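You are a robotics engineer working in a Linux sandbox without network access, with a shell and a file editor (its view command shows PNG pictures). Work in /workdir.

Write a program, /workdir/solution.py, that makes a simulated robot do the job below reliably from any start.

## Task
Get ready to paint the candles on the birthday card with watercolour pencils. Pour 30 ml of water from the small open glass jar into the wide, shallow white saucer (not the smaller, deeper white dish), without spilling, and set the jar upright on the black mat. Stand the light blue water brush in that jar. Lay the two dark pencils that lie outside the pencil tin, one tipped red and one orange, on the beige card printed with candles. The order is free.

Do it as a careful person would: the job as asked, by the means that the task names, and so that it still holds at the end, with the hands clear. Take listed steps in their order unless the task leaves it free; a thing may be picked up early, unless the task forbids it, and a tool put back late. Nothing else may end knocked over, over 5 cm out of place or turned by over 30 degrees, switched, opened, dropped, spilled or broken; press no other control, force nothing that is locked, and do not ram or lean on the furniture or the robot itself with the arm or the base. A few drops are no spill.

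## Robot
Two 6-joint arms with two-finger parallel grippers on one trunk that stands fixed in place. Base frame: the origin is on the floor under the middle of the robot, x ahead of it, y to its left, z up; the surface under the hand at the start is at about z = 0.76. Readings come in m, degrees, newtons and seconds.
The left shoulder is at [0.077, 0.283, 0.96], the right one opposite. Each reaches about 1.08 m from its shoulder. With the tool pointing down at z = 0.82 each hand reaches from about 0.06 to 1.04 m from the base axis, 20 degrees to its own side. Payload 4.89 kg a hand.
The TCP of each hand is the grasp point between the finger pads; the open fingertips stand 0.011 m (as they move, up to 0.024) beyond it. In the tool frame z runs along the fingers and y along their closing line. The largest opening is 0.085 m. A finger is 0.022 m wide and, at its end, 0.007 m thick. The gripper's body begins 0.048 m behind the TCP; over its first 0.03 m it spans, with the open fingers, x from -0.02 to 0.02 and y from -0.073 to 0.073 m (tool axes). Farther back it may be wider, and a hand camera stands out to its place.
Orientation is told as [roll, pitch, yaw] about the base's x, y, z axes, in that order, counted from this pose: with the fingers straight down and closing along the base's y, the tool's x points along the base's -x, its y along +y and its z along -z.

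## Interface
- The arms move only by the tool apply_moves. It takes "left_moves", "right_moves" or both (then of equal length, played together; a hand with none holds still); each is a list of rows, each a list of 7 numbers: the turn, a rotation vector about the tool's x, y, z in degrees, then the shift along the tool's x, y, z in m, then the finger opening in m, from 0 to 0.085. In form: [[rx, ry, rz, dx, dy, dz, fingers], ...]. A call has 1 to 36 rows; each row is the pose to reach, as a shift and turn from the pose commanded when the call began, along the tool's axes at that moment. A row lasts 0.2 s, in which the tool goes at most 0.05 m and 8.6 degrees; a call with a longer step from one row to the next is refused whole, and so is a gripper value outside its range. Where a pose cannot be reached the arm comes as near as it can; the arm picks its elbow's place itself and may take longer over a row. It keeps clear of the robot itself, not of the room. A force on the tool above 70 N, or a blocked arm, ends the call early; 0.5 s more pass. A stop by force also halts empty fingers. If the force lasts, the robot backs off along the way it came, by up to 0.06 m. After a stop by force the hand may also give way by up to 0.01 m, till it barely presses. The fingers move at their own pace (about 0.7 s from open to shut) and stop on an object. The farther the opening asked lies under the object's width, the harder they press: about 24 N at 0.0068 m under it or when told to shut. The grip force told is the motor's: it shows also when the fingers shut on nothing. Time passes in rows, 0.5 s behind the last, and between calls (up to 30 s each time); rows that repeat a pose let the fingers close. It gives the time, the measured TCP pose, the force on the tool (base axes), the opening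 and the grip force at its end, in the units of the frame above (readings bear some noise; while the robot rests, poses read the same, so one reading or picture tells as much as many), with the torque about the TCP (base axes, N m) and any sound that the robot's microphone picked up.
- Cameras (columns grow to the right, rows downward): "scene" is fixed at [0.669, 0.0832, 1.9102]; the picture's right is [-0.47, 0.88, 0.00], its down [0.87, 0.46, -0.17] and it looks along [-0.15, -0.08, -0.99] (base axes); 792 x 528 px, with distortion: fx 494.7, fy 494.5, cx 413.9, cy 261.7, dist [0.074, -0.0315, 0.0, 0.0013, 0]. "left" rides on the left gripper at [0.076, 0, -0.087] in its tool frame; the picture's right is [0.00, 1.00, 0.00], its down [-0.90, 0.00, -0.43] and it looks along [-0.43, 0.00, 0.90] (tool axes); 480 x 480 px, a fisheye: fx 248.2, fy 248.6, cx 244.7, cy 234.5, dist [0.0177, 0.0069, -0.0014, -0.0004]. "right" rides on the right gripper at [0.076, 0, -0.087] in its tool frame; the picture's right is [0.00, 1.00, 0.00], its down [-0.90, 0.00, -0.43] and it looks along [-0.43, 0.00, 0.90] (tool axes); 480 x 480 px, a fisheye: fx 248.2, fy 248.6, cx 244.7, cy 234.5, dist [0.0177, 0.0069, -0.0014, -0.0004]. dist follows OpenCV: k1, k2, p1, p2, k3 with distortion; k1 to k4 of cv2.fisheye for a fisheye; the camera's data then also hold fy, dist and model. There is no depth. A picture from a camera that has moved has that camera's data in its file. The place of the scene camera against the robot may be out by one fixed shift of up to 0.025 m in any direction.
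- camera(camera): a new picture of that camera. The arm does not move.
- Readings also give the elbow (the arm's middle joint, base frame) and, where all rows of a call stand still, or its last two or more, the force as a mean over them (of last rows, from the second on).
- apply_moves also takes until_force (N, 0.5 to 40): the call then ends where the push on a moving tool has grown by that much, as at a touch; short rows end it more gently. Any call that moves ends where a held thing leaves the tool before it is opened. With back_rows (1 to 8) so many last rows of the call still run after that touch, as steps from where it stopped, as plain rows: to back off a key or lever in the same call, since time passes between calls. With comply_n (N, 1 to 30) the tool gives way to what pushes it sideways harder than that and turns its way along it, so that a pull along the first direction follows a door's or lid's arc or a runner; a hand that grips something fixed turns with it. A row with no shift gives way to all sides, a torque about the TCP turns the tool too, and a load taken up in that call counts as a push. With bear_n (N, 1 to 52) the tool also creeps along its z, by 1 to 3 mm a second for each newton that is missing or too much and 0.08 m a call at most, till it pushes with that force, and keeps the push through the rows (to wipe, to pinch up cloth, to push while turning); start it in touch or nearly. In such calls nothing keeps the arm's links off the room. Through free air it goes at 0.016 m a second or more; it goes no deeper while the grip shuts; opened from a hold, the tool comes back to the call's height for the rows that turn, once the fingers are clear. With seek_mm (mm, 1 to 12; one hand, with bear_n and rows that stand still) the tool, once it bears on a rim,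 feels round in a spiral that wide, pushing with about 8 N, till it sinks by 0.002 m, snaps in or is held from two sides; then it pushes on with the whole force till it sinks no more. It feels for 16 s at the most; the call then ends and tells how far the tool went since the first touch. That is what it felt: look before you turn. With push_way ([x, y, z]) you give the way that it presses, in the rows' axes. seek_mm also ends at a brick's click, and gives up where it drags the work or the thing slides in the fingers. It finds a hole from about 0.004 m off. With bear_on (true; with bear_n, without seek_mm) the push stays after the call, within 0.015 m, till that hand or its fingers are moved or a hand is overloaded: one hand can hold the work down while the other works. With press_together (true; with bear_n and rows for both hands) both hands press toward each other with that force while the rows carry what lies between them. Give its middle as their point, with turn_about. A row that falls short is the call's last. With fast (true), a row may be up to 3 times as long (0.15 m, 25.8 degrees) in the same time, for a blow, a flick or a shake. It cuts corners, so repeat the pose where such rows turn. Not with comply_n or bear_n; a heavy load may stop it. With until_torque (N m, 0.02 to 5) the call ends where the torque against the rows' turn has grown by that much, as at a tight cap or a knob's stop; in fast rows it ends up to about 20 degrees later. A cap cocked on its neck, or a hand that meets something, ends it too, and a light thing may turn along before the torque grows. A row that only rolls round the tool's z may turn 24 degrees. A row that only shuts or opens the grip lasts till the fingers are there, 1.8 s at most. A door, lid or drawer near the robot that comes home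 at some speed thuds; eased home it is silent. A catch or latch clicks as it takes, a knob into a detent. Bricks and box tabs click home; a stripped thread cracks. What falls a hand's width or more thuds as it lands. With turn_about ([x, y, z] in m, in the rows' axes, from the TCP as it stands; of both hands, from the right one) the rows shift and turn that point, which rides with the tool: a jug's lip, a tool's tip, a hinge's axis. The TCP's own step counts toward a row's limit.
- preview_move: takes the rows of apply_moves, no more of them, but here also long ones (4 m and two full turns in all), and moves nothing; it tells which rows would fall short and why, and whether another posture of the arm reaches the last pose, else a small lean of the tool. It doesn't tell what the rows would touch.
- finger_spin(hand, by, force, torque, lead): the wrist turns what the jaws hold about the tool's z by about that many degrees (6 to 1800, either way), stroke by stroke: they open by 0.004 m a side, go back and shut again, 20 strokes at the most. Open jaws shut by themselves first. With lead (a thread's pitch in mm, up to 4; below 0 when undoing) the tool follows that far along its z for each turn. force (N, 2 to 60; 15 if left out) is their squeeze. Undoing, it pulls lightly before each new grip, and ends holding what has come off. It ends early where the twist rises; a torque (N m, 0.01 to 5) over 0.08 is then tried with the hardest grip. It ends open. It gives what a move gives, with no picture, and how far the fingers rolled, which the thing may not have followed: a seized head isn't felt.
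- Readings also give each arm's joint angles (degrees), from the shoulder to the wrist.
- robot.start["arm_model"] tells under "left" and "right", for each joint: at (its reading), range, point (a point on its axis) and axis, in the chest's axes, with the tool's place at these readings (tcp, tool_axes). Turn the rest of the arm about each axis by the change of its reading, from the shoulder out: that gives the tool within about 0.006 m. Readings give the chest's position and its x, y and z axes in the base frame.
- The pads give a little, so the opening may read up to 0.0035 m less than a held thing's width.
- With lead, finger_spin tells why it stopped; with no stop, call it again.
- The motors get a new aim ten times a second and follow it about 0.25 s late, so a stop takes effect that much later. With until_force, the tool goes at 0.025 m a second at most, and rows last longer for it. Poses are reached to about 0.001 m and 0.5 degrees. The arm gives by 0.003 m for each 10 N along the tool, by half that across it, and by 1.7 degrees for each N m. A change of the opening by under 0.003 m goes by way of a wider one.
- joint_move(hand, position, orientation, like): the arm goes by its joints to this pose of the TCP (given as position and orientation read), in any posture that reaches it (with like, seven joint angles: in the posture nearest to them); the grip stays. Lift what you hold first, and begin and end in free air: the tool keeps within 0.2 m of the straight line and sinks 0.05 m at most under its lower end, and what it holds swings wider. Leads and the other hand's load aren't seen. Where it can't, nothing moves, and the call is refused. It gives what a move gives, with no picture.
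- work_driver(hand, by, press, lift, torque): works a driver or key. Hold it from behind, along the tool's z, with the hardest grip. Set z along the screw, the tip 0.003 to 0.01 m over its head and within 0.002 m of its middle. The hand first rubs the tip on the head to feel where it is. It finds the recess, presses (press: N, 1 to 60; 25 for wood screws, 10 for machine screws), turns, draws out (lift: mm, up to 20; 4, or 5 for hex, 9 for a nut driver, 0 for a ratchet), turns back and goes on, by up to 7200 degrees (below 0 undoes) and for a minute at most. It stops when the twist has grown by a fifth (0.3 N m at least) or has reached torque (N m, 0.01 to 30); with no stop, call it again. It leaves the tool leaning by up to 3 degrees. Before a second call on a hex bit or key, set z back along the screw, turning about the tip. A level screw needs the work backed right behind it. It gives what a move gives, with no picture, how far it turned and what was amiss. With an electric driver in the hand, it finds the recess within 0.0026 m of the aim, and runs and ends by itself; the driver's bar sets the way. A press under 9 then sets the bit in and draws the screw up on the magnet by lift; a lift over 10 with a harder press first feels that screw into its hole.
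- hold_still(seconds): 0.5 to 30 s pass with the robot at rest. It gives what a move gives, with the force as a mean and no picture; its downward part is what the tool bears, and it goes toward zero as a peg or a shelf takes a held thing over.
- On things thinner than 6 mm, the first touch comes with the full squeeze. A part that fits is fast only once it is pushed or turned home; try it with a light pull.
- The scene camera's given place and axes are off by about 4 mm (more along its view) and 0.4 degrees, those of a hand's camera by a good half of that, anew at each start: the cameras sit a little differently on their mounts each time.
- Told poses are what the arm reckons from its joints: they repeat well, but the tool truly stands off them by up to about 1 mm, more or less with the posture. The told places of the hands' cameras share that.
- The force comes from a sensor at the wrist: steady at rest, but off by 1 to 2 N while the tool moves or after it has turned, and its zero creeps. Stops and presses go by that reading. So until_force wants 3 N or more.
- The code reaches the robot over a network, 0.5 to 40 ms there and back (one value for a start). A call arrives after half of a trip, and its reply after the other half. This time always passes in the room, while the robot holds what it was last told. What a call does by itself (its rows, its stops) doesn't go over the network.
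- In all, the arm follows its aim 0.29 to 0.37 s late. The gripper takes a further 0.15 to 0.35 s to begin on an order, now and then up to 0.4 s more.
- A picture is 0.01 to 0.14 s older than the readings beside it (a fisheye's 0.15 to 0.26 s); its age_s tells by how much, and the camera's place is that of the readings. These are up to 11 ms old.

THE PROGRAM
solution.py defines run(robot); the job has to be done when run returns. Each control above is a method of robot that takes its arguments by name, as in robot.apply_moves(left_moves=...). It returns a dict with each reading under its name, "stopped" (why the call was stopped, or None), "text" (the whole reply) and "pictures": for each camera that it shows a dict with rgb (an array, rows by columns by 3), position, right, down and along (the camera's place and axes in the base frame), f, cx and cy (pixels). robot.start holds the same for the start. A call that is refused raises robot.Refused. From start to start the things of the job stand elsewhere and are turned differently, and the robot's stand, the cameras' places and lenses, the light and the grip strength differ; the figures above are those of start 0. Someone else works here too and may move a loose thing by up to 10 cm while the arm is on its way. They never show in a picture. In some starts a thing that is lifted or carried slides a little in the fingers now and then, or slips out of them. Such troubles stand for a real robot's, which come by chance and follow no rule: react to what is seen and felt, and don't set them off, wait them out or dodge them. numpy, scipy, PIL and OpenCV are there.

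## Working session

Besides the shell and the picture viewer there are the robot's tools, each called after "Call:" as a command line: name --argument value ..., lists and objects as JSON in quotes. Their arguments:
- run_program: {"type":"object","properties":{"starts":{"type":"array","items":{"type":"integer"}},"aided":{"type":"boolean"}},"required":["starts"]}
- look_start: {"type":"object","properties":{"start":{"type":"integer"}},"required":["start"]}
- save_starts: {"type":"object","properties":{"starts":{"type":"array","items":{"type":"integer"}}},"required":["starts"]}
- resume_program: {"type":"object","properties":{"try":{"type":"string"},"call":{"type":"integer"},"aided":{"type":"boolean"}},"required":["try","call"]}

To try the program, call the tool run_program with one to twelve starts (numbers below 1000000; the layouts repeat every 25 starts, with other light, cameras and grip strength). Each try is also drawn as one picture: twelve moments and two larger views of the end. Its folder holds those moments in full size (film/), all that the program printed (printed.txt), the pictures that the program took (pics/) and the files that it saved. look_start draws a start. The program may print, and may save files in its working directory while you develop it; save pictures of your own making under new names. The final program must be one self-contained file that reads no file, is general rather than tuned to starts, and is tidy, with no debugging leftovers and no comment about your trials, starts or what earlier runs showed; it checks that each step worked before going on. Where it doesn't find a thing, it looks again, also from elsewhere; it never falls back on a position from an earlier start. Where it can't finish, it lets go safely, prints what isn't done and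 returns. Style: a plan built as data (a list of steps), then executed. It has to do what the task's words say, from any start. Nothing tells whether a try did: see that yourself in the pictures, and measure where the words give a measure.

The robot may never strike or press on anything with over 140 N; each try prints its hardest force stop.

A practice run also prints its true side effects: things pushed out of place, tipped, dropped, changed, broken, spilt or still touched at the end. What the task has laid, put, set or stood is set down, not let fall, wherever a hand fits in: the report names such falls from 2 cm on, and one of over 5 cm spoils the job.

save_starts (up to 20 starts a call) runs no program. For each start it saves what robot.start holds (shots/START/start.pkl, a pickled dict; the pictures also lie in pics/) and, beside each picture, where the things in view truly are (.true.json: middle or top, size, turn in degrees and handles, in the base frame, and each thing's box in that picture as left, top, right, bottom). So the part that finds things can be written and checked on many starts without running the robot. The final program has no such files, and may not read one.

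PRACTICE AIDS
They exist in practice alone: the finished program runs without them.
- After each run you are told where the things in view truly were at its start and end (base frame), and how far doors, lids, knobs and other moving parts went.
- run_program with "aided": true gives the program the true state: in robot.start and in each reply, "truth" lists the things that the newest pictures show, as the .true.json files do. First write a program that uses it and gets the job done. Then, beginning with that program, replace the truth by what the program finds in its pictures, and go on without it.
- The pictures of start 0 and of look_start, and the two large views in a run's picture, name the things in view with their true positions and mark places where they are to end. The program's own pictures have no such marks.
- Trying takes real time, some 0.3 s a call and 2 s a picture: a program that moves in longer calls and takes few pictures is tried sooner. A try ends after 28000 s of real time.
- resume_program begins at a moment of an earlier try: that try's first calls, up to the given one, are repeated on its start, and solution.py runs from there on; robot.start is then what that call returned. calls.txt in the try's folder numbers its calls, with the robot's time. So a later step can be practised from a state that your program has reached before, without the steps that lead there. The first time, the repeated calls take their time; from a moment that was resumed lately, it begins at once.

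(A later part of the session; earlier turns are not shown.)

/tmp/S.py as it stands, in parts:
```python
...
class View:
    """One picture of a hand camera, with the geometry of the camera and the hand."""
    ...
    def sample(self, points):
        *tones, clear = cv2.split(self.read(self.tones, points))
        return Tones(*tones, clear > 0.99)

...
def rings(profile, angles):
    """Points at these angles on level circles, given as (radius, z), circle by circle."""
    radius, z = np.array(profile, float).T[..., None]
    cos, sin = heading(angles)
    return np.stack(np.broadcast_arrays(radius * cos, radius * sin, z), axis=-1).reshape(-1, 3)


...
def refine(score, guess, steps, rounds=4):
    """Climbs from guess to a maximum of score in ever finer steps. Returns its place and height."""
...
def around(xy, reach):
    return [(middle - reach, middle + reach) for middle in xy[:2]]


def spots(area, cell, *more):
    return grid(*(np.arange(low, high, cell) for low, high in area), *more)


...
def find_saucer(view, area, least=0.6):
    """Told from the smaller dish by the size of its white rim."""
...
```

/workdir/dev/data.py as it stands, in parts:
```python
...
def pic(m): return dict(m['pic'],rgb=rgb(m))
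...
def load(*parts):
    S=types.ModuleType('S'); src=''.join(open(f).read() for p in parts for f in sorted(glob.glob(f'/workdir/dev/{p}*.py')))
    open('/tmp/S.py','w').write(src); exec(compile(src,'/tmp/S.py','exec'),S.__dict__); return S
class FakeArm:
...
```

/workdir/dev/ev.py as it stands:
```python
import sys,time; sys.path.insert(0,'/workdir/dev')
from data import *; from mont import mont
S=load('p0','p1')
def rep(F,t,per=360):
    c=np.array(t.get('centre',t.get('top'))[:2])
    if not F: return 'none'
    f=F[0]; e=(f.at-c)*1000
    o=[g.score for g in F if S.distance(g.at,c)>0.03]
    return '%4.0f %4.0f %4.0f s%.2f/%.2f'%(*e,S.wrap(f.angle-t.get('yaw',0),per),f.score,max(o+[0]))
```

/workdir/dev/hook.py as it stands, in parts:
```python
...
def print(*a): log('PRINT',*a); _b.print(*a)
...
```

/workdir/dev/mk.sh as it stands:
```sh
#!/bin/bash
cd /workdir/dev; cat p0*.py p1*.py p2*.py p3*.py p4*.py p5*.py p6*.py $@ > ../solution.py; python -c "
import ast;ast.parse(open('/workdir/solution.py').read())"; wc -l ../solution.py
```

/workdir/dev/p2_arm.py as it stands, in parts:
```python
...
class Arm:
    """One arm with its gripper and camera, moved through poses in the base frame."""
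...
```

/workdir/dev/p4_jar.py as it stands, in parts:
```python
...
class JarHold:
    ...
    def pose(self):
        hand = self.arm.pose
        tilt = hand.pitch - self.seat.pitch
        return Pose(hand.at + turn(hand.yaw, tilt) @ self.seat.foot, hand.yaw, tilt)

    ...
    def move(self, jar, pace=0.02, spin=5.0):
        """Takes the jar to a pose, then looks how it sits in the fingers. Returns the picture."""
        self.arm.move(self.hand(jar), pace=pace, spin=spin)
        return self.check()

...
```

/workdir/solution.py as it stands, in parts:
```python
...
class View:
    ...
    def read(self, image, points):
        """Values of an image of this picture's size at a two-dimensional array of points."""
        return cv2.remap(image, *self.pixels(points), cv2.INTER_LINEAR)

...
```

View /workdir/v/m.png

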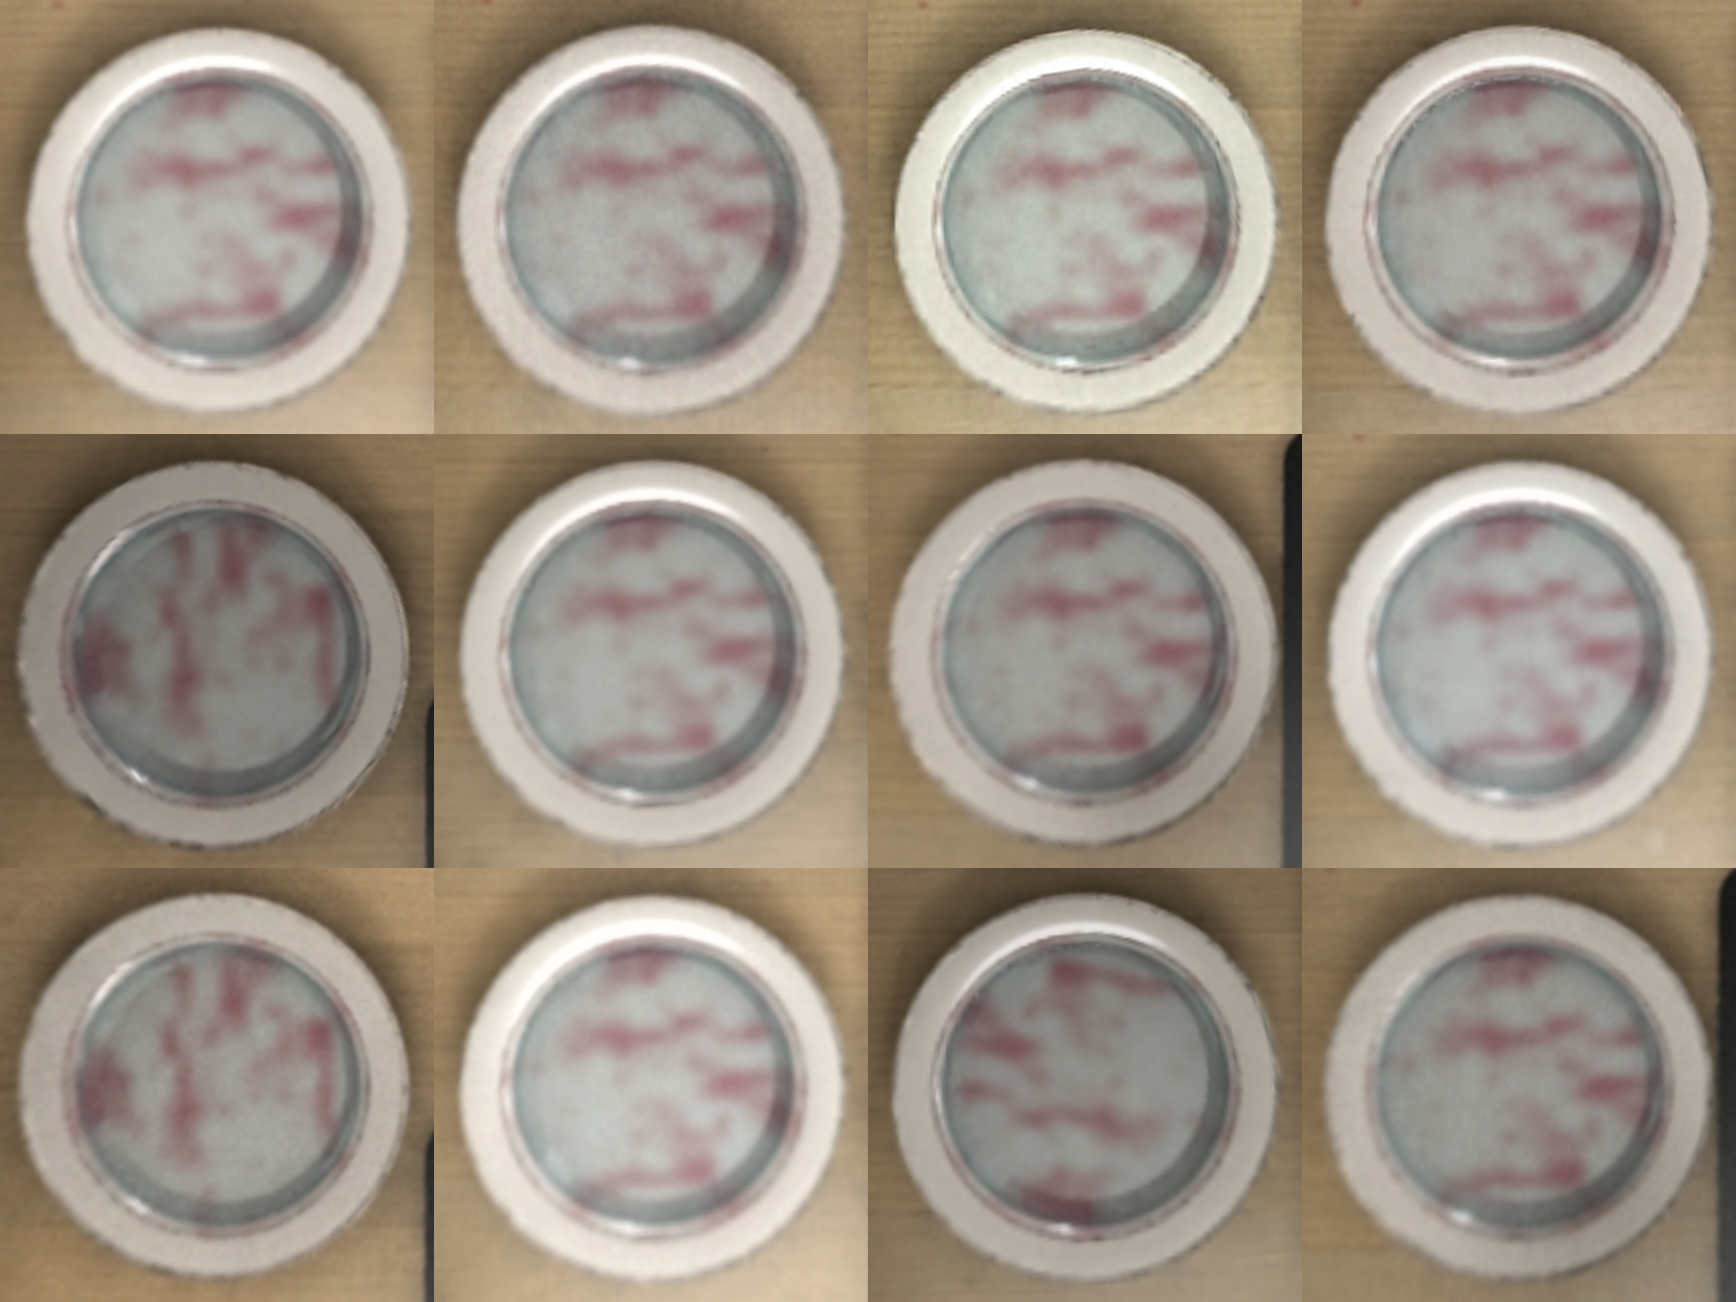

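```bash
cd /workdir/dev && cat > t_gauge.py <<'E'
from ev import *
D=pickle.load(open('/workdir/dev/gauge.pkl','rb'))
def circ(view,saucer,radii,measure,z=0.0115,side=0.001):
    circle = S.rings([(1, 0)], np.arange(0, 360, 3))
    def score(pools):
        middles = np.column_stack([pools[:, :2], np.full(len(pools), S.TABLE_Z + z)])[:, None]
        a,b = (view.sample(middles + circle * (pools[:, 2, None, None] + s)) for s in (-side, side))
        return measure(a,b).mean(-1)
    pools = S.spots(S.around(saucer.at, 0.003), 0.001, radii)
    p,m=S.refine(score, pools[np.argmax(score(pools))], [0.0005] * 3,rounds=5)
    return p[2]*1000,m
water=lambda w,c: np.tanh((c.warmth + c.redness - w.warmth - w.redness) / 0.15)
water2=lambda w,c: (c.warmth + c.redness - w.warmth - w.redness)
water3=lambda w,c: np.tanh((c.warmth + c.redness +c.light- w.warmth - w.redness-w.light) / 0.4)
rim=lambda c,t: np.tanh(((c.light - c.warmth) - (t.light - t.warmth))/1.0)
rim2=lambda c,t: np.tanh((t.warmth-c.warmth)/0.3)
R=[]
for m,cal,(mx,r0) in D:
    v=S.View(pic(m),FakeArm(m,*cal)); s=S.find_saucer(v,S.around(v.tcp,0.15))[0]
    P=[circ(v,s,np.arange(0.03,0.05,0.001),w) for w in (water,water2,water3)]
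    Q=[circ(v,s,np.arange(0.054,0.061,0.001),w) for w in (rim,rim2)]
    print(m['id'],m['cam'],mx,r0,np.round(P,2).tolist(),np.round(Q,2).tolist(),np.round(cal[1]*1000,1))
    if mx and 's78' not in m['id']: R.append([mx[1],*[p[0] for p in P],*[q[0] for q in Q],mx[0]])
R=np.array(R); np.save('/tmp/R.npy',R)
for i in (1,2,3):
  for name,den in (('plain',57.5),('rim',R[:,4]),('rim2',R[:,5])):
    y=R[:,i]/den*np.mean(den); p=np.polyfit(R[:,0]-49.7,y,1); print(i,name,np.mean(den),p,'sd ml',np.std(y-np.polyval(p,R[:,0]-49.7))*2.85)
E
python t_gauge.py
```

```text
013s28:103 right (51, 51.4) 42.94 [[42.94, 0.55], [42.94, 0.1], [42.84, 0.66]] [[57.38, 0.45], [58.03, 0.49]] [-1.3 -3.   1.2]
013s31:148 right (50, 50.0) 42.69 [[42.75, 0.6], [42.66, 0.11], [42.78, 0.76]] [[58.12, 0.47], [58.75, 0.52]] [-4.3  0.2 -1. ]
013s36:106 left (45, 44.8) 40.13 [[40.09, 0.68], [40.19, 0.13], [40.31, 0.76]] [[57.47, 0.47], [58.22, 0.52]] [ 3.  -0.   1.7]
013s37:93 right (53, 53.2) 44.56 [[44.53, 0.46], [44.56, 0.08], [45.38, 0.7]] [[57.72, 0.45], [58.34, 0.48]] [-1.8  1.7  1.2]
013s38:89 right (48, 47.1) 40.81 [[40.81, 0.57], [40.81, 0.1], [41.13, 0.68]] [[57.31, 0.42], [58.06, 0.47]] [-0.3  0.2  3.7]
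013s43:160 right (50, 50.1) 44.0 [[44.0, 0.55], [44.0, 0.1], [44.19, 0.64]] [[58.09, 0.46], [58.78, 0.49]] [-2.8  0.2 -0. ]
017s11:106 left (51, 51.1) 44.56 [[44.56, 0.66], [44.56, 0.12], [45.19, 0.7]] [[57.87, 0.5], [58.41, 0.55]] [1.7 2.2 4.7]
017s12:93 right (50, 50.4) 42.44 [[42.44, 0.61], [42.44, 0.11], [42.47, 0.69]] [[57.62, 0.45], [58.25, 0.47]] [-0.5 -0.5 -1.3]
017s13:89 right (52, 51.2) 44.69 [[44.63, 0.55], [44.66, 0.1], [44.91, 0.61]] [[58.59, 0.44], [59.28, 0.48]] [-1.3 -0.   1.2]
017s14:93 right (51, 51.1) 43.44 [[43.44, 0.5], [43.44, 0.09], [43.66, 0.6]] [[57.47, 0.44], [58.19, 0.46]] [1.2 2.  1. ]
017s18:130 right (51, 51.2) 43.31 [[43.34, 0.67], [43.38, 0.13], [43.09, 0.74]] [[57.12, 0.53], [57.72, 0.54]] [-0.5 -1.   1.5]
017s19:100 left (51, 51.2) 43.44 [[43.44, 0.6], [43.41, 0.11], [43.13, 0.68]] [[57.78, 0.51], [58.38, 0.56]] [-0.   0.2  2.7]
017s3:101 right (51, 50.8) 43.75 [[43.75, 0.56], [43.75, 0.1], [43.91, 0.64]] [[57.5, 0.46], [58.12, 0.49]] [-0.3 -1.8 -4.5]
017s6:144 right (51, 51.2) 43.63 [[43.59, 0.67], [43.56, 0.13], [43.34, 0.75]] [[57.5, 0.52], [58.09, 0.55]] [-0.  -0.3  5.2]
022s25:93 right (51, 50.3) 43.06 [[43.06, 0.69], [43.06, 0.14], [43.06, 0.78]] [[57.47, 0.49], [58.25, 0.51]] [ 0.2 -1.  -1.3]
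022s27:103 right (50, 50.1) 42.63 [[42.63, 0.61], [42.63, 0.11], [42.75, 0.78]] [[57.81, 0.5], [58.34, 0.53]] [-3.8  0.7  1.5]
022s29:93 right (51, 51.5) 43.88 [[43.88, 0.6], [43.81, 0.11], [43.56, 0.76]] [[58.03, 0.5], [58.62, 0.54]] [ 1.   1.2 -1.5]
022s30:85 right (51, 50.7) 44.13 [[44.09, 0.5], [44.13, 0.09], [44.41, 0.6]] [[57.84, 0.47], [58.44, 0.5]] [ 4.  -0.5 -2. ]
022s32:85 right (51, 50.8) 42.81 [[42.84, 0.69], [42.84, 0.14], [42.78, 0.79]] [[57.62, 0.49], [58.5, 0.49]] [0.2 1.  2.2]
022s40:95 right (50, 51.3) 43.63 [[43.63, 0.56], [43.63, 0.1], [43.5, 0.66]] [[58.12, 0.45], [58.78, 0.49]] [0.2 1.7 0.2]
022s44:175 left (51, 51.3) 43.63 [[43.59, 0.65], [43.59, 0.12], [43.31, 0.77]] [[58.09, 0.53], [58.62, 0.59]] [-0.  -0.   3.2]
023s27:103 right (50, 50.3) 43.75 [[43.75, 0.58], [43.69, 0.1], [43.25, 0.72]] [[57.72, 0.5], [58.31, 0.53]] [-3.   0.7  2. ]
023s29:93 right (50, 50.1) 43.19 [[43.19, 0.62], [43.13, 0.12], [43.0, 0.81]] [[57.88, 0.5], [58.53, 0.54]] [ 0.7  1.2 -1. ]
023s30:83 right (50, 50.2) 42.63 [[42.63, 0.51], [42.59, 0.09], [42.5, 0.64]] [[57.56, 0.46], [58.12, 0.49]] [ 5.  -0.5 -1. ]
023s34:91 right (50, 50.3) 43.38 [[43.38, 0.6], [43.34, 0.11], [43.53, 0.67]] [[57.31, 0.49], [58.03, 0.49]] [ 1.5 -0.8 -1.8]
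023s35:81 right (51, 50.6) 43.06 [[43.03, 0.6], [43.03, 0.11], [42.94, 0.69]] [[57.56, 0.46], [58.12, 0.49]] [-0.3 -2.   3. ]
023s36:108 left (50, 50.0) 42.63 [[42.63, 0.66], [42.63, 0.13], [42.56, 0.75]] [[57.69, 0.48], [58.31, 0.53]] [ 3. -0.  2.]
023s41:93 right (51, 50.4) 43.31 [[43.34, 0.57], [43.31, 0.1], [43.31, 0.67]] [[58.25, 0.44], [58.81, 0.5]] [ 1.7 -0.  -3. ]
023s44:100 left (51, 50.9) 44.19 [[44.19, 0.64], [44.09, 0.12], [43.75, 0.69]] [[58.06, 0.53], [58.72, 0.59]] [-0.  -0.3  3. ]
024s15:89 right (50, 50.2) 44.38 [[44.38, 0.52], [44.38, 0.09], [44.53, 0.58]] [[58.19, 0.43], [58.94, 0.47]] [-3.3 -0.  -1. ]
024s26:92 left (50, 51.3) 43.06 [[43.09, 0.62], [43.0, 0.12], [42.84, 0.71]] [[57.56, 0.47], [58.19, 0.49]] [ 1.5 -1.5  2.7]
024s39:93 right (50, 50.1) 43.13 [[43.13, 0.66], [43.13, 0.13], [43.13, 0.69]] [[57.53, 0.45], [58.5, 0.45]] [-0.   0.7  0.2]
024s42:98 left (50, 50.4) 43.06 [[43.09, 0.63], [43.03, 0.12], [42.91, 0.67]] [[57.75, 0.49], [58.31, 0.54]] [2.5 0.5 1. ]
024s50:93 right (51, 50.1) 43.69 [[43.66, 0.65], [43.63, 0.12], [43.44, 0.72]] [[57.59, 0.5], [58.31, 0.51]] [-0.8 -0.8  0.2]
024s51:92 left (51, 50.7) 43.38 [[43.38, 0.57], [43.31, 0.1], [43.25, 0.64]] [[58.38, 0.42], [59.06, 0.45]] [0.5 1.  4.7]
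024s52:101 right (51, 50.7) 43.31 [[43.31, 0.56], [43.31, 0.1], [43.44, 0.64]] [[57.53, 0.44], [58.31, 0.47]] [-0.  -0.  -0.3]
024s53:101 right (51, 50.9) 43.38 [[43.34, 0.58], [43.34, 0.1], [43.19, 0.68]] [[57.81, 0.46], [58.44, 0.49]] [ 0.7 -0.   4.2]
024s54:93 right (50, 50.0) 43.06 [[43.03, 0.55], [42.97, 0.1], [42.81, 0.69]] [[57.53, 0.45], [58.25, 0.49]] [-0.8  0.2  1.2]
024s55:83 right (50, 50.2) 43.56 [[43.59, 0.51], [43.53, 0.09], [43.75, 0.62]] [[57.69, 0.45], [58.41, 0.49]] [-0.5 -1.5 -0.3]
024s66:114 right (51, 50.7) 43.63 [[43.66, 0.53], [43.53, 0.09], [43.41, 0.67]] [[57.81, 0.46], [58.41, 0.51]] [-0.3 -1.3  1.2]
024s69:100 left (50, 50.2) 43.0 [[42.91, 0.55], [42.81, 0.1], [42.66, 0.69]] [[57.94, 0.5], [58.37, 0.57]] [-2.  -0.   3.5]
027s56:144 right None 43.25 [[43.25, 0.67], [43.19, 0.13], [43.13, 0.72]] [[57.34, 0.48], [58.06, 0.51]] [-0.3 -0.5  1.7]
027s57:83 right None 42.88 [[42.88, 0.63], [42.84, 0.12], [42.75, 0.73]] [[57.62, 0.47], [58.38, 0.49]] [0.5 1.2 2.5]
027s58:93 right None 42.69 [[42.75, 0.49], [42.59, 0.09], [42.44, 0.62]] [[57.53, 0.43], [58.06, 0.48]] [1.5 2.  0.7]
027s59:89 right None 42.38 [[42.34, 0.53], [42.31, 0.09], [42.41, 0.62]] [[57.56, 0.46], [58.25, 0.47]] [-1.3  0.2  4.5]
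027s60:81 right None 42.19 [[42.13, 0.55], [42.13, 0.1], [42.19, 0.67]] [[57.53, 0.43], [58.22, 0.46]] [-0.   1.7  2. ]
027s61:108 left None 42.44 [[42.44, 0.56], [42.44, 0.1], [42.34, 0.65]] [[57.88, 0.43], [58.53, 0.5]] [ 1.  -0.3  4. ]
027s62:95 right None 42.69 [[42.69, 0.68], [42.69, 0.13], [42.69, 0.8]] [[57.88, 0.53], [58.47, 0.53]] [ 0.2 -2.   2.2]
027s63:91 right None 43.19 [[43.22, 0.65], [43.19, 0.13], [43.06, 0.76]] [[57.59, 0.5], [58.28, 0.51]] [ 2.7 -0.  -0.8]
027s64:16 right None 32.5 [[32.44, 0.25], [32.44, 0.05], [46.5, 0.42]] [[57.53, 0.51], [58.09, 0.54]] [-2.3 -2.   3.2]
027s64:95 right None 43.5 [[43.44, 0.59], [43.34, 0.11], [43.09, 0.76]] [[57.69, 0.5], [58.31, 0.53]] [-2.3 -2.   3.2]
027s65:89 right None 42.88 [[42.91, 0.51], [42.84, 0.09], [42.78, 0.61]] [[57.72, 0.43], [58.34, 0.47]] [ 1.5 -0.8  1.2]
027s67:98 left None 43.13 [[43.09, 0.68], [43.09, 0.13], [42.97, 0.79]] [[57.63, 0.55], [58.31, 0.58]] [ 1. -3. -0.]
027s68:134 right None 42.81 [[42.84, 0.6], [42.81, 0.11], [42.78, 0.72]] [[57.81, 0.47], [58.5, 0.49]] [-1.  -1.8 -2.8]
028s75:122 right (49, 49.5) 43.25 [[43.25, 0.57], [43.25, 0.1], [43.22, 0.65]] [[57.53, 0.44], [58.31, 0.46]] [ 2.2 -0.8  1. ]
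028s76:111 left (50, 50.3) 43.31 [[43.34, 0.57], [43.28, 0.1], [43.06, 0.62]] [[57.53, 0.44], [58.19, 0.47]] [ 1.  -1.   3.5]
028s77:109 right (50, 49.6) 41.63 [[41.63, 0.63], [41.63, 0.12], [41.69, 0.73]] [[57.25, 0.45], [58.0, 0.47]] [-0.8 -1.   2.7]
028s77:188 right (52, 52.4) 43.94 [[43.94, 0.53], [43.94, 0.1], [44.53, 0.64]] [[57.16, 0.45], [57.88, 0.47]] [-0.8 -1.   2.7]
028s78:225 right (50, 50.0) 40.63 [[40.63, 0.69], [40.59, 0.14], [40.81, 0.75]] [[57.62, 0.45], [58.38, 0.48]] [-0.3  0.5  0.5]
028s78:304 right (53, 53.1) 42.81 [[42.78, 0.63], [42.78, 0.12], [42.72, 0.72]] [[57.59, 0.45], [58.38, 0.48]] [-0.3  0.5  0.5]
028s79:97 right (50, 50.2) 43.31 [[43.31, 0.64], [43.28, 0.13], [43.03, 0.8]] [[57.47, 0.51], [58.12, 0.54]] [ 1.5 -3.   3.5]
028s80:148 right (49, 49.6) 42.38 [[42.34, 0.58], [42.28, 0.11], [42.38, 0.72]] [[57.53, 0.48], [58.25, 0.49]] [-2.5 -1.   1. ]
028s82:79 right (50, 49.7) 42.19 [[42.22, 0.64], [42.19, 0.13], [42.19, 0.8]] [[57.31, 0.51], [57.91, 0.52]] [-0.5  0.7  1.2]
028s83:81 right (50, 49.4) 42.81 [[42.78, 0.6], [42.75, 0.11], [42.75, 0.73]] [[57.97, 0.46], [58.56, 0.5]] [-0.8  0.2 -3.3]
028s84:77 right (50, 49.6) 42.63 [[42.66, 0.64], [42.66, 0.12], [42.59, 0.73]] [[57.34, 0.52], [58.0, 0.51]] [-1.8 -1.8 -0.5]
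028s85:217 right (50, 49.7) 42.44 [[42.44, 0.69], [42.44, 0.13], [42.47, 0.79]] [[57.22, 0.51], [57.94, 0.51]] [-0.  -1.8  1.5]
028s87:97 right (50, 49.9) 42.19 [[42.22, 0.55], [42.13, 0.1], [42.28, 0.72]] [[57.69, 0.49], [58.28, 0.52]] [-3.3  0.5  6.2]
028s88:108 right (50, 49.9) 43.56 [[43.59, 0.57], [43.56, 0.1], [43.44, 0.66]] [[58.0, 0.45], [58.75, 0.48]] [-0.3 -0.  -2.3]
1 plain 57.5 [ 0.57129775 42.80294978] sd ml 1.4365573733143646
1 rim 57.69634433962264 [ 0.53510933 42.82595388] sd ml 1.2330227847833826
1 rim2 58.355542452830186 [ 0.54968194 42.81649475] sd ml 1.2090530189897908
2 plain 57.5 [ 0.56523506 42.78334566] sd ml 1.4427919441403954
2 rim 57.69634433962264 [ 0.52902373 42.8064119 ] sd ml 1.2513234485166045
2 rim2 58.355542452830186 [ 0.54360719 42.79692724] sd ml 1.2233689909283443
3 plain 57.5 [ 0.57806018 42.78082086] sd ml 1.6437153753703386
3 rim 57.69634433962264 [ 0.54184769 42.80396435] sd ml 1.4982673864630607
3 rim2 58.355542452830186 [ 0.55645735 42.79440467] sd ml 1.4603477106079499
```

```bash
cd /workdir && for s in 20 21 22 23 24 45 46 47 48 49; do echo $s $(grep hold_still runs/029_start$s/calls.txt) $(cat runs/029_start$s/printed.txt); done
cat > dev/e9.py <<'E'


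def run(robot):
    side='right' if robot.start['right_finger_gap']<0.08 else 'left'
    a=Arm(robot,side); a.opening=0.0; print('start pitch',a.pose.pitch)
    a.move(a.pose._replace(at=np.array([0.45,0.0,0.92]))); a.move(a.pose._replace(pitch=85),spin=3); robot.hold_still(seconds=6); print(a.gap)
E
dev/mk.sh e9.py
```

```text
20 94 146.3 s hold_still Done; about 27 ml poured.
21 52 85.0 s hold_still Done; about 31 ml poured.
22 44 73.6 s hold_still Done; about 30 ml poured.
23 121 160.2 s hold_still Done; about 28 ml poured.
24 57 93.4 s hold_still Done; about 28 ml poured.
45 94 140.0 s hold_still Done; about 31 ml poured.
46 54 85.4 s hold_still Done; about 28 ml poured.
47 44 74.1 s hold_still Done; about 32 ml poured.
48 50 83.0 s hold_still Done; about 27 ml poured.
49 57 97.4 s hold_still Done; about 28 ml poured.
1388 ../solution.py
```

Call:
resume_program --try "029_start48" --call 58

```text
start 48: the program ran to its end; ended at 116 s after 4 calls; force stops 0; side effects: water jar tipped; spilled 42 ml or g; water jar is still touched; something was spilt; picture: runs/030_start48/film.png
truly, at the start (base frame, m): water jar middle [0.968, -0.065, 0.788], turned 103.0 degrees; mixing saucer middle [0.725, -0.24, 0.768], turned -90.0 degrees; craft mat top [0.888, 0.187, 0.762], turned -90.0 degrees; water brush middle [0.762, 0.122, 0.769], turned -91.0 degrees; scarlet pencil middle [0.425, 0.229, 0.763], turned 63.0 degrees; birthday card middle [0.9, 0.135, 0.763], its own corners [[0.781, 0.183, 0.763], [0.807, 0.046, 0.763], [1.019, 0.086, 0.763], [0.993, 0.223, 0.763]], 100% lying open; orange pencil middle [0.508, 0.159, 0.763], turned -99.0 degrees; brush cap middle [0.7, -0.107, 0.768], turned 10.0 degrees; sponge middle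 [0.71, -0.37, 0.776]; lemon pencil middle [0.788, 0.414, 0.769], turned -119.0 degrees; yellow pencil middle [0.795, 0.409, 0.769], turned -119.0 degrees; cherry pencil middle [0.817, 0.397, 0.769], turned -119.0 degrees; magenta pencil middle [0.824, 0.393, 0.769], turned -119.0 degrees; crimson pencil middle [0.831, 0.39, 0.769], turned -119.0 degrees; violet pencil middle [0.838, 0.384, 0.769], turned -119.0 degrees
truly, at the end (base frame, m): water jar middle [0.452, 0.0, 0.915], turned 96.0 degrees; mixing saucer middle [0.725, -0.24, 0.768], turned -90.0 degrees; craft mat top [0.888, 0.187, 0.762], turned -90.0 degrees; water brush middle [0.762, 0.122, 0.769], turned -91.0 degrees; scarlet pencil middle [0.425, 0.229, 0.763], turned 63.0 degrees; birthday card middle [0.9, 0.135, 0.763], its own corners [[0.781, 0.183, 0.763], [0.807, 0.046, 0.763], [1.019, 0.086, 0.763], [0.993, 0.223, 0.763]], 100% lying open; orange pencil middle [0.508, 0.159, 0.763], turned -99.0 degrees; brush cap middle [0.7, -0.107, 0.768], turned 10.0 degrees; scrap paper middle [0.841, -0.042, 0.763], its own corners [[0.74, 0.037, 0.763], [0.727, -0.102, 0.763], [0.942, -0.121, 0.763], [0.955, 0.018, 0.763]], 100% lying open
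truly, parts that move: heat tool switch slides from 0 (shut) to 12 (open) mm: 0 at the start, 0 to 0 on the way, 0 at the end; small spray bottle trigger turns from 0 (shut) to 20 (open) degrees: -0 at the start, -0 to -0 on the way, -0 at the end
start pitch -25.399999999999995
0.0723
```

Call:
resume_program --try "029_start47" --call 52

```text
start 47: the program ran to its end; ended at 107 s after 4 calls; force stops 0; side effects: water jar tipped; spilled 37 ml or g; water jar is still touched; something was spilt; picture: runs/031_start47/film.png
truly, at the start (base frame, m): water jar middle [0.678, -0.124, 0.788], turned -89.0 degrees; mixing saucer middle [0.575, -0.24, 0.768], turned -90.0 degrees; craft mat top [0.738, 0.187, 0.762], turned -90.0 degrees; water brush middle [0.612, 0.122, 0.769], turned -98.0 degrees; scarlet pencil middle [0.47, 0.102, 0.763], turned -68.0 degrees; birthday card middle [0.75, 0.135, 0.763], its own corners [[0.631, 0.183, 0.763], [0.657, 0.046, 0.763], [0.869, 0.086, 0.763], [0.843, 0.223, 0.763]], 100% lying open; orange pencil middle [0.404, -0.025, 0.763], turned -167.0 degrees; small spray bottle trigger middle [0.691, -0.58, 0.94], turned to -0.0 degrees (shut 0.0, open 20.0); sponge middle [0.56, -0.37, 0.776]; heat tool switch middle [0.81, -0.332, 0.81], slid to 0.0 (shut 0.0, open 0.012); magenta pencil middle [0.674, 0.393, 0.769], turned -119.0 degrees; violet pencil middle [0.688, 0.385, 0.769], turned -119.0 degrees; cherry pencil middle [0.667, 0.397, 0.769], turned -119.0 degrees; crimson pencil middle [0.681, 0.39, 0.769], turned -119.0 degrees; indigo pencil middle [0.695, 0.381, 0.769], turned -119.0 degrees; yellow pencil middle [0.645, 0.409, 0.769], turned -119.0 degrees
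truly, at the end (base frame, m): water jar middle [0.452, 0.0, 0.916], turned -81.0 degrees; mixing saucer middle [0.575, -0.24, 0.768], turned -90.0 degrees; craft mat top [0.738, 0.187, 0.762], turned -90.0 degrees; water brush middle [0.612, 0.122, 0.769], turned -98.0 degrees; scarlet pencil middle [0.47, 0.102, 0.763], turned -68.0 degrees; birthday card middle [0.75, 0.135, 0.763], its own corners [[0.631, 0.183, 0.763], [0.657, 0.046, 0.763], [0.869, 0.086, 0.763], [0.843, 0.223, 0.763]], 100% lying open; orange pencil middle [0.404, -0.025, 0.763], turned -167.0 degrees; brush cap middle [0.55, -0.107, 0.768], turned 10.0 degrees; scrap paper middle [0.691, -0.042, 0.763], its own corners [[0.59, 0.038, 0.763], [0.577, -0.102, 0.763], [0.792, -0.121, 0.763], [0.805, 0.018, 0.763]], 100% lying open; craft mat middle [0.739, 0.187, 0.761], turned -90.0 degrees; lemon pencil middle [0.638, 0.414, 0.769], turned -119.0 degrees; yellow pencil middle [0.645, 0.409, 0.769], turned -119.0 degrees; pencil tin lid middle [0.625, 0.665, 0.763], turned -86.0 degrees; sponge middle [0.56, -0.37, 0.776]; cherry pencil middle [0.667, 0.397, 0.769], turned -119.0 degrees; magenta pencil middle [0.674, 0.393, 0.769], turned -119.0 degrees
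truly, parts that move: small spray bottle trigger turns from 0 (shut) to 20 (open) degrees: -0 at the start, -0 to -0 on the way, -0 at the end; heat tool switch slides from 0 (shut) to 12 (open) mm: 0 at the start, 0 to 0 on the way, 0 at the end
start pitch -24.700033129493814
0.0724
```

Call:
resume_program --try "029_start20" --call 102

```text
start 20: the program ran to its end; ended at 180 s after 4 calls; force stops 0; side effects: water jar tipped; spilled 40 ml or g; water jar is still touched; something was spilt; picture: runs/032_start20/film.png
truly, at the start (base frame, m): water jar middle [1.049, 0.152, 0.788], turned -135.0 degrees; mixing saucer middle [0.725, -0.14, 0.768], turned -90.0 degrees; craft mat top [0.888, 0.287, 0.762], turned -90.0 degrees; water brush middle [0.762, 0.222, 0.769], turned -84.0 degrees; scarlet pencil middle [0.514, 0.313, 0.763], turned 4.0 degrees; birthday card middle [0.9, 0.235, 0.763], its own corners [[0.781, 0.283, 0.763], [0.807, 0.146, 0.763], [1.019, 0.186, 0.763], [0.993, 0.323, 0.763]], 100% lying open; orange pencil middle [0.55, -0.078, 0.763], turned 17.0 degrees; sponge middle [0.71, -0.27, 0.776]; brush cap middle [0.7, -0.007, 0.768], turned 10.0 degrees; scrap paper middle [0.841, 0.058, 0.763], its own corners [[0.74, 0.137, 0.763], [0.727, -0.002, 0.763], [0.943, -0.021, 0.763], [0.955, 0.118, 0.763]], 100% lying open; heat tool switch middle [0.96, -0.232, 0.81], slid to 0.0 (shut 0.0, open 0.012); small spray bottle trigger middle [0.841, -0.48, 0.94], turned to -0.0 degrees (shut 0.0, open 20.0); paint rag middle [0.715, -0.435, 0.762], its own corners [[0.645, -0.373, 0.76], [0.644, -0.38, 0.762], [0.648, -0.379, 0.764], [0.652, -0.375, 0.765]], 27% lying open; lemon pencil middle [0.788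, 0.514, 0.769], turned -119.0 degrees; yellow pencil middle [0.795, 0.509, 0.769], turned -119.0 degrees; cherry pencil middle [0.817, 0.497, 0.769], turned -119.0 degrees
truly, at the end (base frame, m): water jar middle [0.452, 0.001, 0.917], turned -51.0 degrees; mixing saucer middle [0.725, -0.14, 0.768], turned -90.0 degrees; craft mat top [0.888, 0.287, 0.762], turned -90.0 degrees; water brush middle [0.762, 0.222, 0.769], turned -84.0 degrees; scarlet pencil middle [0.514, 0.313, 0.763], turned 4.0 degrees; birthday card middle [0.9, 0.235, 0.763], its own corners [[0.781, 0.283, 0.763], [0.807, 0.146, 0.763], [1.019, 0.186, 0.763], [0.993, 0.323, 0.763]], 100% lying open; orange pencil middle [0.55, -0.078, 0.763], turned 17.0 degrees; brush cap middle [0.7, -0.007, 0.768], turned 10.0 degrees; sponge middle [0.71, -0.27, 0.776]; scrap paper middle [0.841, 0.058, 0.763], its own corners [[0.74, 0.137, 0.763], [0.727, -0.002, 0.763], [0.943, -0.021, 0.763], [0.955, 0.118, 0.763]], 100% lying open
truly, parts that move: heat tool switch slides from 0 (shut) to 12 (open) mm: 0 at the start, 0 to 0 on the way, 0 at the end; small spray bottle trigger turns from 0 (shut) to 20 (open) degrees: -0 at the start, -0 to -0 on the way, -0 at the end
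start pitch -25.099999999999998
0.0719
```

Call:
resume_program --try "029_start21" --call 60

```text
start 21: the program ran to its end; ended at 118 s after 4 calls; force stops 0; side effects: water jar tipped; spilled 38 ml or g; water jar is still touched; something was spilt; picture: runs/033_start21/film.png
truly, at the start (base frame, m): water jar middle [0.935, -0.075, 0.788], turned 57.0 degrees; mixing saucer middle [0.625, -0.24, 0.768], turned -90.0 degrees; craft mat top [0.788, 0.187, 0.762], turned -90.0 degrees; water brush middle [0.662, 0.122, 0.769], turned -85.0 degrees; scarlet pencil middle [0.415, 0.247, 0.763], turned -71.0 degrees; birthday card middle [0.8, 0.135, 0.763], its own corners [[0.681, 0.183, 0.763], [0.707, 0.046, 0.763], [0.919, 0.086, 0.763], [0.893, 0.223, 0.763]], 100% lying open; orange pencil middle [0.343, 0.067, 0.763], turned -67.0 degrees; lemon pencil middle [0.688, 0.414, 0.769], turned -119.0 degrees; yellow pencil middle [0.695, 0.409, 0.769], turned -119.0 degrees; cherry pencil middle [0.717, 0.397, 0.769], turned -119.0 degrees; magenta pencil middle [0.724, 0.393, 0.769], turned -119.0 degrees; crimson pencil middle [0.731, 0.39, 0.769], turned -119.0 degrees; violet pencil middle [0.738, 0.384, 0.769], turned -119.0 degrees; indigo pencil middle [0.745, 0.381, 0.769], turned -119.0 degrees; cobalt pencil middle [0.754, 0.379, 0.769], turned -119.0 degrees; navy pencil middle [0.76, 0.373, 0.769], turned -119.0 degrees
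truly, at the end (base frame, m): water jar middle [0.454, 0.0, 0.916], turned 115.0 degrees; mixing saucer middle [0.625, -0.24, 0.768], turned -90.0 degrees; craft mat top [0.788, 0.187, 0.762], turned -90.0 degrees; water brush middle [0.662, 0.122, 0.769], turned -85.0 degrees; scarlet pencil middle [0.415, 0.247, 0.763], turned -71.0 degrees; birthday card middle [0.8, 0.135, 0.763], its own corners [[0.681, 0.183, 0.763], [0.707, 0.046, 0.763], [0.919, 0.086, 0.763], [0.893, 0.223, 0.763]], 100% lying open; orange pencil middle [0.343, 0.067, 0.763], turned -67.0 degrees; brush cap middle [0.6, -0.107, 0.768], turned 10.0 degrees; scrap paper middle [0.741, -0.042, 0.763], its own corners [[0.64, 0.037, 0.763], [0.627, -0.102, 0.763], [0.842, -0.121, 0.763], [0.855, 0.018, 0.763]], 100% lying open; craft mat middle [0.789, 0.187, 0.761], turned -90.0 degrees; sponge middle [0.61, -0.37, 0.776]; lemon pencil middle [0.688, 0.414, 0.769], turned -119.0 degrees; pencil tin lid middle [0.675, 0.665, 0.763], turned -86.0 degrees; yellow pencil middle [0.695, 0.409, 0.769], turned -119.0 degrees
truly, parts that move: small spray bottle trigger turns from 0 (shut) to 20 (open) degrees: -0 at the start, -0 to -0 on the way, -0 at the end; heat tool switch slides from 0 (shut) to 12 (open) mm: 0 at the start, 0 to 0 on the way, 0 at the end
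start pitch -24.700033129493814
0.0735
```

```bash
cd /workdir && cp dev/final_029.py solution.py && cd dev && cat > t_tilt.py <<'E'
from ev import *
import json,re
def load_run(d):
    calls=[l.split() for l in open(d+'/calls.txt') if l[0].isdigit()]
    F=sorted((f for f in glob.glob(d+'/pics/*.png') if not os.path.basename(f).startswith('000')),key=lambda f:int(os.path.basename(f).split('_')[0]))
    cams=[int(c[0]) for c in calls if c[3]=='camera']; hs=[int(c[0]) for c in calls if c[3]=='hold_still']
    return dict(zip(cams,F)),hs,{int(c[0]):float(c[1]) for c in calls}
def axes(f):
    p=json.load(open(f[:-4]+'.json')); return p,np.array([p['right'],p['down'],p['along']]).T
for s in (20,21,22,23,24,45,46,47,48,49):
    d=f'/workdir/runs/029_start{s}'; F,hs,T=load_run(d); h=hs[0]
    side=F[h+1].split('_')[-1][:-4]; _,C0=axes(d+f'/pics/000_{side}.png')
    out=[]
    for n in range(h-13,h+4,2):
        _,C=axes(F[n]); Q=C@C0.T; out.append('%.1f'%(np.degrees(np.arctan2(-Q[2,0],Q[2,2]))+25))
    print(s,side,open(d+'/printed.txt').read().strip(),out,[round(T[n]-T[n-2],1) for n in range(h-9,h+4,2)])
E
python t_tilt.py
```

```text
20 left Done; about 27 ml poured. ['-0.1', '-0.1', '14.9', '30.1', '39.7', '44.5', '49.5', '49.5', '45.1'] [3.5, 3.5, 3.6, 3.4, 3.5, 3.7, 2.6]
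21 right Done; about 31 ml poured. ['0.3', '0.2', '15.1', '29.7', '40.0', '44.8', '50.0', '50.0', '45.6'] [3.4, 3.4, 3.4, 3.4, 3.4, 3.7, 2.4]
22 right Done; about 30 ml poured. ['0.1', '0.1', '15.0', '29.8', '39.8', '44.9', '49.8', '49.8', '44.8'] [3.4, 3.4, 3.3, 3.4, 3.3, 3.7, 2.4]
23 right Done; about 28 ml poured. ['-0.1', '0.1', '15.1', '29.8', '39.8', '44.9', '49.9', '49.9', '45.1'] [3.5, 3.5, 3.4, 3.5, 3.5, 3.6, 2.6]
24 left Done; about 28 ml poured. ['-0.2', '-0.3', '14.6', '29.8', '39.4', '44.4', '49.1', '49.1', '44.4'] [3.5, 3.3, 3.4, 3.4, 3.4, 3.7, 2.4]
45 left Done; about 31 ml poured. ['0.0', '0.1', '15.2', '30.1', '39.8', '44.7', '49.4', '49.4', '45.1'] [3.4, 3.5, 3.4, 3.4, 3.4, 3.8, 2.4]
46 right Done; about 28 ml poured. ['0.1', '-0.1', '14.9', '29.9', '39.6', '44.8', '49.5', '49.5', '44.9'] [3.5, 3.3, 3.5, 3.5, 3.5, 3.6, 2.4]
47 right Done; about 32 ml poured. ['-0.2', '0.2', '14.9', '29.8', '39.9', '44.6', '49.5', '49.5', '45.0'] [3.4, 3.5, 3.4, 3.3, 3.4, 3.6, 2.4]
48 right Done; about 27 ml poured. ['-0.6', '-0.3', '14.5', '29.4', '39.2', '44.3', '49.1', '49.1', '44.4'] [3.4, 3.4, 3.5, 3.4, 3.4, 3.7, 2.5]
49 left Done; about 28 ml poured. ['0.1', '-0.3', '15.0', '30.0', '39.7', '44.8', '49.8', '49.8', '44.8'] [3.5, 3.4, 3.5, 3.5, 3.5, 3.7, 2.5]
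```

```bash
cd /workdir && dev/mk.sh e9.py
```

```text
1388 ../solution.py
```

Call:
resume_program --try "029_start22" --call 52

```text
start 22: the program ran to its end; ended at 106 s after 4 calls; force stops 0; side effects: water jar tipped; spilled 40 ml or g; water jar is still touched; something was spilt; picture: runs/034_start22/film.png
truly, at the start (base frame, m): water jar middle [0.678, -0.124, 0.788], turned -89.0 degrees; mixing saucer middle [0.575, -0.24, 0.768], turned -90.0 degrees; craft mat top [0.738, 0.187, 0.762], turned -90.0 degrees; water brush middle [0.612, 0.122, 0.769], turned -98.0 degrees; scarlet pencil middle [0.47, 0.102, 0.763], turned -68.0 degrees; birthday card middle [0.75, 0.135, 0.763], its own corners [[0.631, 0.183, 0.763], [0.657, 0.046, 0.763], [0.869, 0.086, 0.763], [0.843, 0.223, 0.763]], 100% lying open; orange pencil middle [0.404, -0.025, 0.763], turned -167.0 degrees; slate pencil middle [0.717, 0.369, 0.769], turned -119.0 degrees; navy pencil middle [0.71, 0.373, 0.769], turned -119.0 degrees; teal pencil middle [0.724, 0.365, 0.769], turned -119.0 degrees; indigo pencil middle [0.695, 0.381, 0.769], turned -119.0 degrees; cobalt pencil middle [0.704, 0.379, 0.769], turned -119.0 degrees; olive pencil middle [0.732, 0.362, 0.769], turned -119.0 degrees; violet pencil middle [0.688, 0.385, 0.769], turned -119.0 degrees; grass pencil middle [0.74, 0.359, 0.769], turned -119.0 degrees; crimson pencil middle [0.681, 0.39, 0.769], turned -119.0 degrees
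truly, at the end (base frame, m): water jar middle [0.454, 0.0, 0.917], turned -81.0 degrees; mixing saucer middle [0.575, -0.24, 0.768], turned -90.0 degrees; craft mat top [0.738, 0.187, 0.762], turned -90.0 degrees; water brush middle [0.612, 0.122, 0.769], turned -98.0 degrees; scarlet pencil middle [0.47, 0.102, 0.763], turned -68.0 degrees; birthday card middle [0.75, 0.135, 0.763], its own corners [[0.631, 0.183, 0.763], [0.657, 0.046, 0.763], [0.869, 0.086, 0.763], [0.843, 0.223, 0.763]], 100% lying open; orange pencil middle [0.404, -0.025, 0.763], turned -167.0 degrees; brush cap middle [0.55, -0.107, 0.768], turned 10.0 degrees; scrap paper middle [0.691, -0.042, 0.763], its own corners [[0.59, 0.037, 0.763], [0.577, -0.102, 0.763], [0.792, -0.121, 0.763], [0.805, 0.018, 0.763]], 100% lying open; craft mat middle [0.739, 0.187, 0.761], turned -90.0 degrees; lemon pencil middle [0.638, 0.414, 0.769], turned -119.0 degrees; yellow pencil middle [0.645, 0.409, 0.769], turned -119.0 degrees; pencil tin lid middle [0.625, 0.665, 0.763], turned -86.0 degrees; sponge middle [0.56, -0.37, 0.776]; cherry pencil middle [0.667, 0.397, 0.769], turned -119.0 degrees; magenta pencil middle [0.674, 0.393, 0.769], turned -119.0 degrees
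truly, parts that move: small spray bottle trigger turns from 0 (shut) to 20 (open) degrees: -0 at the start, -0 to -0 on the way, -0 at the end; heat tool switch slides from 0 (shut) to 12 (open) mm: 0 at the start, 0 to 0 on the way, 0 at the end
start pitch -25.20003362001593
0.0728
```

Call:
resume_program --try "029_start24" --call 65

```text
start 24: the program ran to its end; ended at 126 s after 4 calls; force stops 0; side effects: water jar tipped; spilled 41 ml or g; water jar is still touched; something was spilt; picture: runs/035_start24/film.png
truly, at the start (base frame, m): water jar middle [1.015, 0.12, 0.788], turned -106.0 degrees; mixing saucer middle [0.675, -0.14, 0.768], turned -90.0 degrees; craft mat top [0.838, 0.287, 0.762], turned -90.0 degrees; water brush middle [0.712, 0.222, 0.769], turned -83.0 degrees; scarlet pencil middle [0.513, 0.525, 0.763], turned -97.0 degrees; birthday card middle [0.85, 0.235, 0.763], its own corners [[0.731, 0.283, 0.763], [0.757, 0.146, 0.763], [0.969, 0.186, 0.763], [0.943, 0.323, 0.763]], 100% lying open; orange pencil middle [0.456, -0.095, 0.763], turned 64.0 degrees; brush cap middle [0.65, -0.007, 0.768], turned 10.0 degrees; sponge middle [0.66, -0.27, 0.776]; lemon pencil middle [0.738, 0.514, 0.769], turned -119.0 degrees; yellow pencil middle [0.745, 0.509, 0.769], turned -119.0 degrees; cherry pencil middle [0.767, 0.497, 0.769], turned -119.0 degrees; magenta pencil middle [0.774, 0.493, 0.769], turned -119.0 degrees; crimson pencil middle [0.781, 0.49, 0.769], turned -119.0 degrees; violet pencil middle [0.788, 0.484, 0.769], turned -119.0 degrees; indigo pencil middle [0.795, 0.481, 0.769], turned -119.0 degrees
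truly, at the end (base frame, m): water jar middle [0.451, -0.001, 0.917], turned -57.0 degrees; mixing saucer middle [0.675, -0.14, 0.768], turned -90.0 degrees; craft mat top [0.838, 0.287, 0.762], turned -90.0 degrees; water brush middle [0.712, 0.222, 0.769], turned -83.0 degrees; scarlet pencil middle [0.513, 0.525, 0.763], turned -97.0 degrees; birthday card middle [0.85, 0.235, 0.763], its own corners [[0.731, 0.283, 0.763], [0.757, 0.146, 0.763], [0.969, 0.186, 0.763], [0.943, 0.323, 0.763]], 100% lying open; orange pencil middle [0.456, -0.095, 0.763], turned 64.0 degrees; brush cap middle [0.65, -0.007, 0.768], turned 10.0 degrees; sponge middle [0.66, -0.27, 0.776]; scrap paper middle [0.791, 0.058, 0.763], its own corners [[0.69, 0.137, 0.763], [0.677, -0.002, 0.763], [0.893, -0.021, 0.763], [0.905, 0.118, 0.763]], 100% lying open; paint rag middle [0.665, -0.435, 0.762], its own corners [[0.595, -0.373, 0.76], [0.594, -0.38, 0.762], [0.598, -0.379, 0.764], [0.602, -0.375, 0.765]], 27% lying open; small spray bottle trigger middle [0.791, -0.48, 0.94], turned to -0.0 degrees (shut 0.0, open 20.0)
truly, parts that move: small spray bottle trigger turns from 0 (shut) to 20 (open) degrees: -0 at the start, -0 to -0 on the way, -0 at the end; heat tool switch slides from 0 (shut) to 12 (open) mm: 0 at the start, 0 to 0 on the way, 0 at the end
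start pitch -25.099999999999998
0.0725
```

Call:
resume_program --try "029_start46" --call 62

```text
start 46: the program ran to its end; ended at 118 s after 4 calls; force stops 0; side effects: water jar tipped; spilled 41 ml or g; water jar is still touched; something was spilt; picture: runs/036_start46/film.png
truly, at the start (base frame, m): water jar middle [0.935, -0.075, 0.788], turned 57.0 degrees; mixing saucer middle [0.625, -0.24, 0.768], turned -90.0 degrees; craft mat top [0.788, 0.187, 0.762], turned -90.0 degrees; water brush middle [0.662, 0.122, 0.769], turned -85.0 degrees; scarlet pencil middle [0.415, 0.247, 0.763], turned -71.0 degrees; birthday card middle [0.8, 0.135, 0.763], its own corners [[0.681, 0.183, 0.763], [0.707, 0.046, 0.763], [0.919, 0.086, 0.763], [0.893, 0.223, 0.763]], 100% lying open; orange pencil middle [0.343, 0.067, 0.763], turned -67.0 degrees; brush cap middle [0.6, -0.107, 0.768], turned 10.0 degrees; sponge middle [0.61, -0.37, 0.776]; lemon pencil middle [0.688, 0.414, 0.769], turned -119.0 degrees; yellow pencil middle [0.695, 0.409, 0.769], turned -119.0 degrees; cherry pencil middle [0.717, 0.397, 0.769], turned -119.0 degrees; magenta pencil middle [0.724, 0.393, 0.769], turned -119.0 degrees; crimson pencil middle [0.731, 0.39, 0.769], turned -119.0 degrees; violet pencil middle [0.738, 0.384, 0.769], turned -119.0 degrees; indigo pencil middle [0.745, 0.381, 0.769], turned -119.0 degrees
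truly, at the end (base frame, m): water jar middle [0.453, 0.001, 0.917], turned 115.0 degrees; mixing saucer middle [0.625, -0.24, 0.768], turned -90.0 degrees; craft mat top [0.788, 0.187, 0.762], turned -90.0 degrees; water brush middle [0.662, 0.122, 0.769], turned -85.0 degrees; scarlet pencil middle [0.415, 0.247, 0.763], turned -71.0 degrees; birthday card middle [0.8, 0.135, 0.763], its own corners [[0.681, 0.183, 0.763], [0.707, 0.046, 0.763], [0.919, 0.086, 0.763], [0.893, 0.223, 0.763]], 100% lying open; orange pencil middle [0.343, 0.067, 0.763], turned -67.0 degrees; brush cap middle [0.6, -0.107, 0.768], turned 10.0 degrees; scrap paper middle [0.741, -0.042, 0.763], its own corners [[0.64, 0.037, 0.763], [0.627, -0.102, 0.763], [0.842, -0.121, 0.763], [0.855, 0.018, 0.763]], 100% lying open; craft mat middle [0.789, 0.187, 0.761], turned -90.0 degrees; sponge middle [0.61, -0.37, 0.776]; lemon pencil middle [0.688, 0.414, 0.769], turned -119.0 degrees; pencil tin lid middle [0.675, 0.665, 0.763], turned -86.0 degrees; yellow pencil middle [0.695, 0.409, 0.769], turned -119.0 degrees
truly, parts that move: small spray bottle trigger turns from 0 (shut) to 20 (open) degrees: -0 at the start, -0 to -0 on the way, -0 at the end; heat tool switch slides from 0 (shut) to 12 (open) mm: 0 at the start, 0 to 0 on the way, 0 at the end
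start pitch -24.8
0.0737
```

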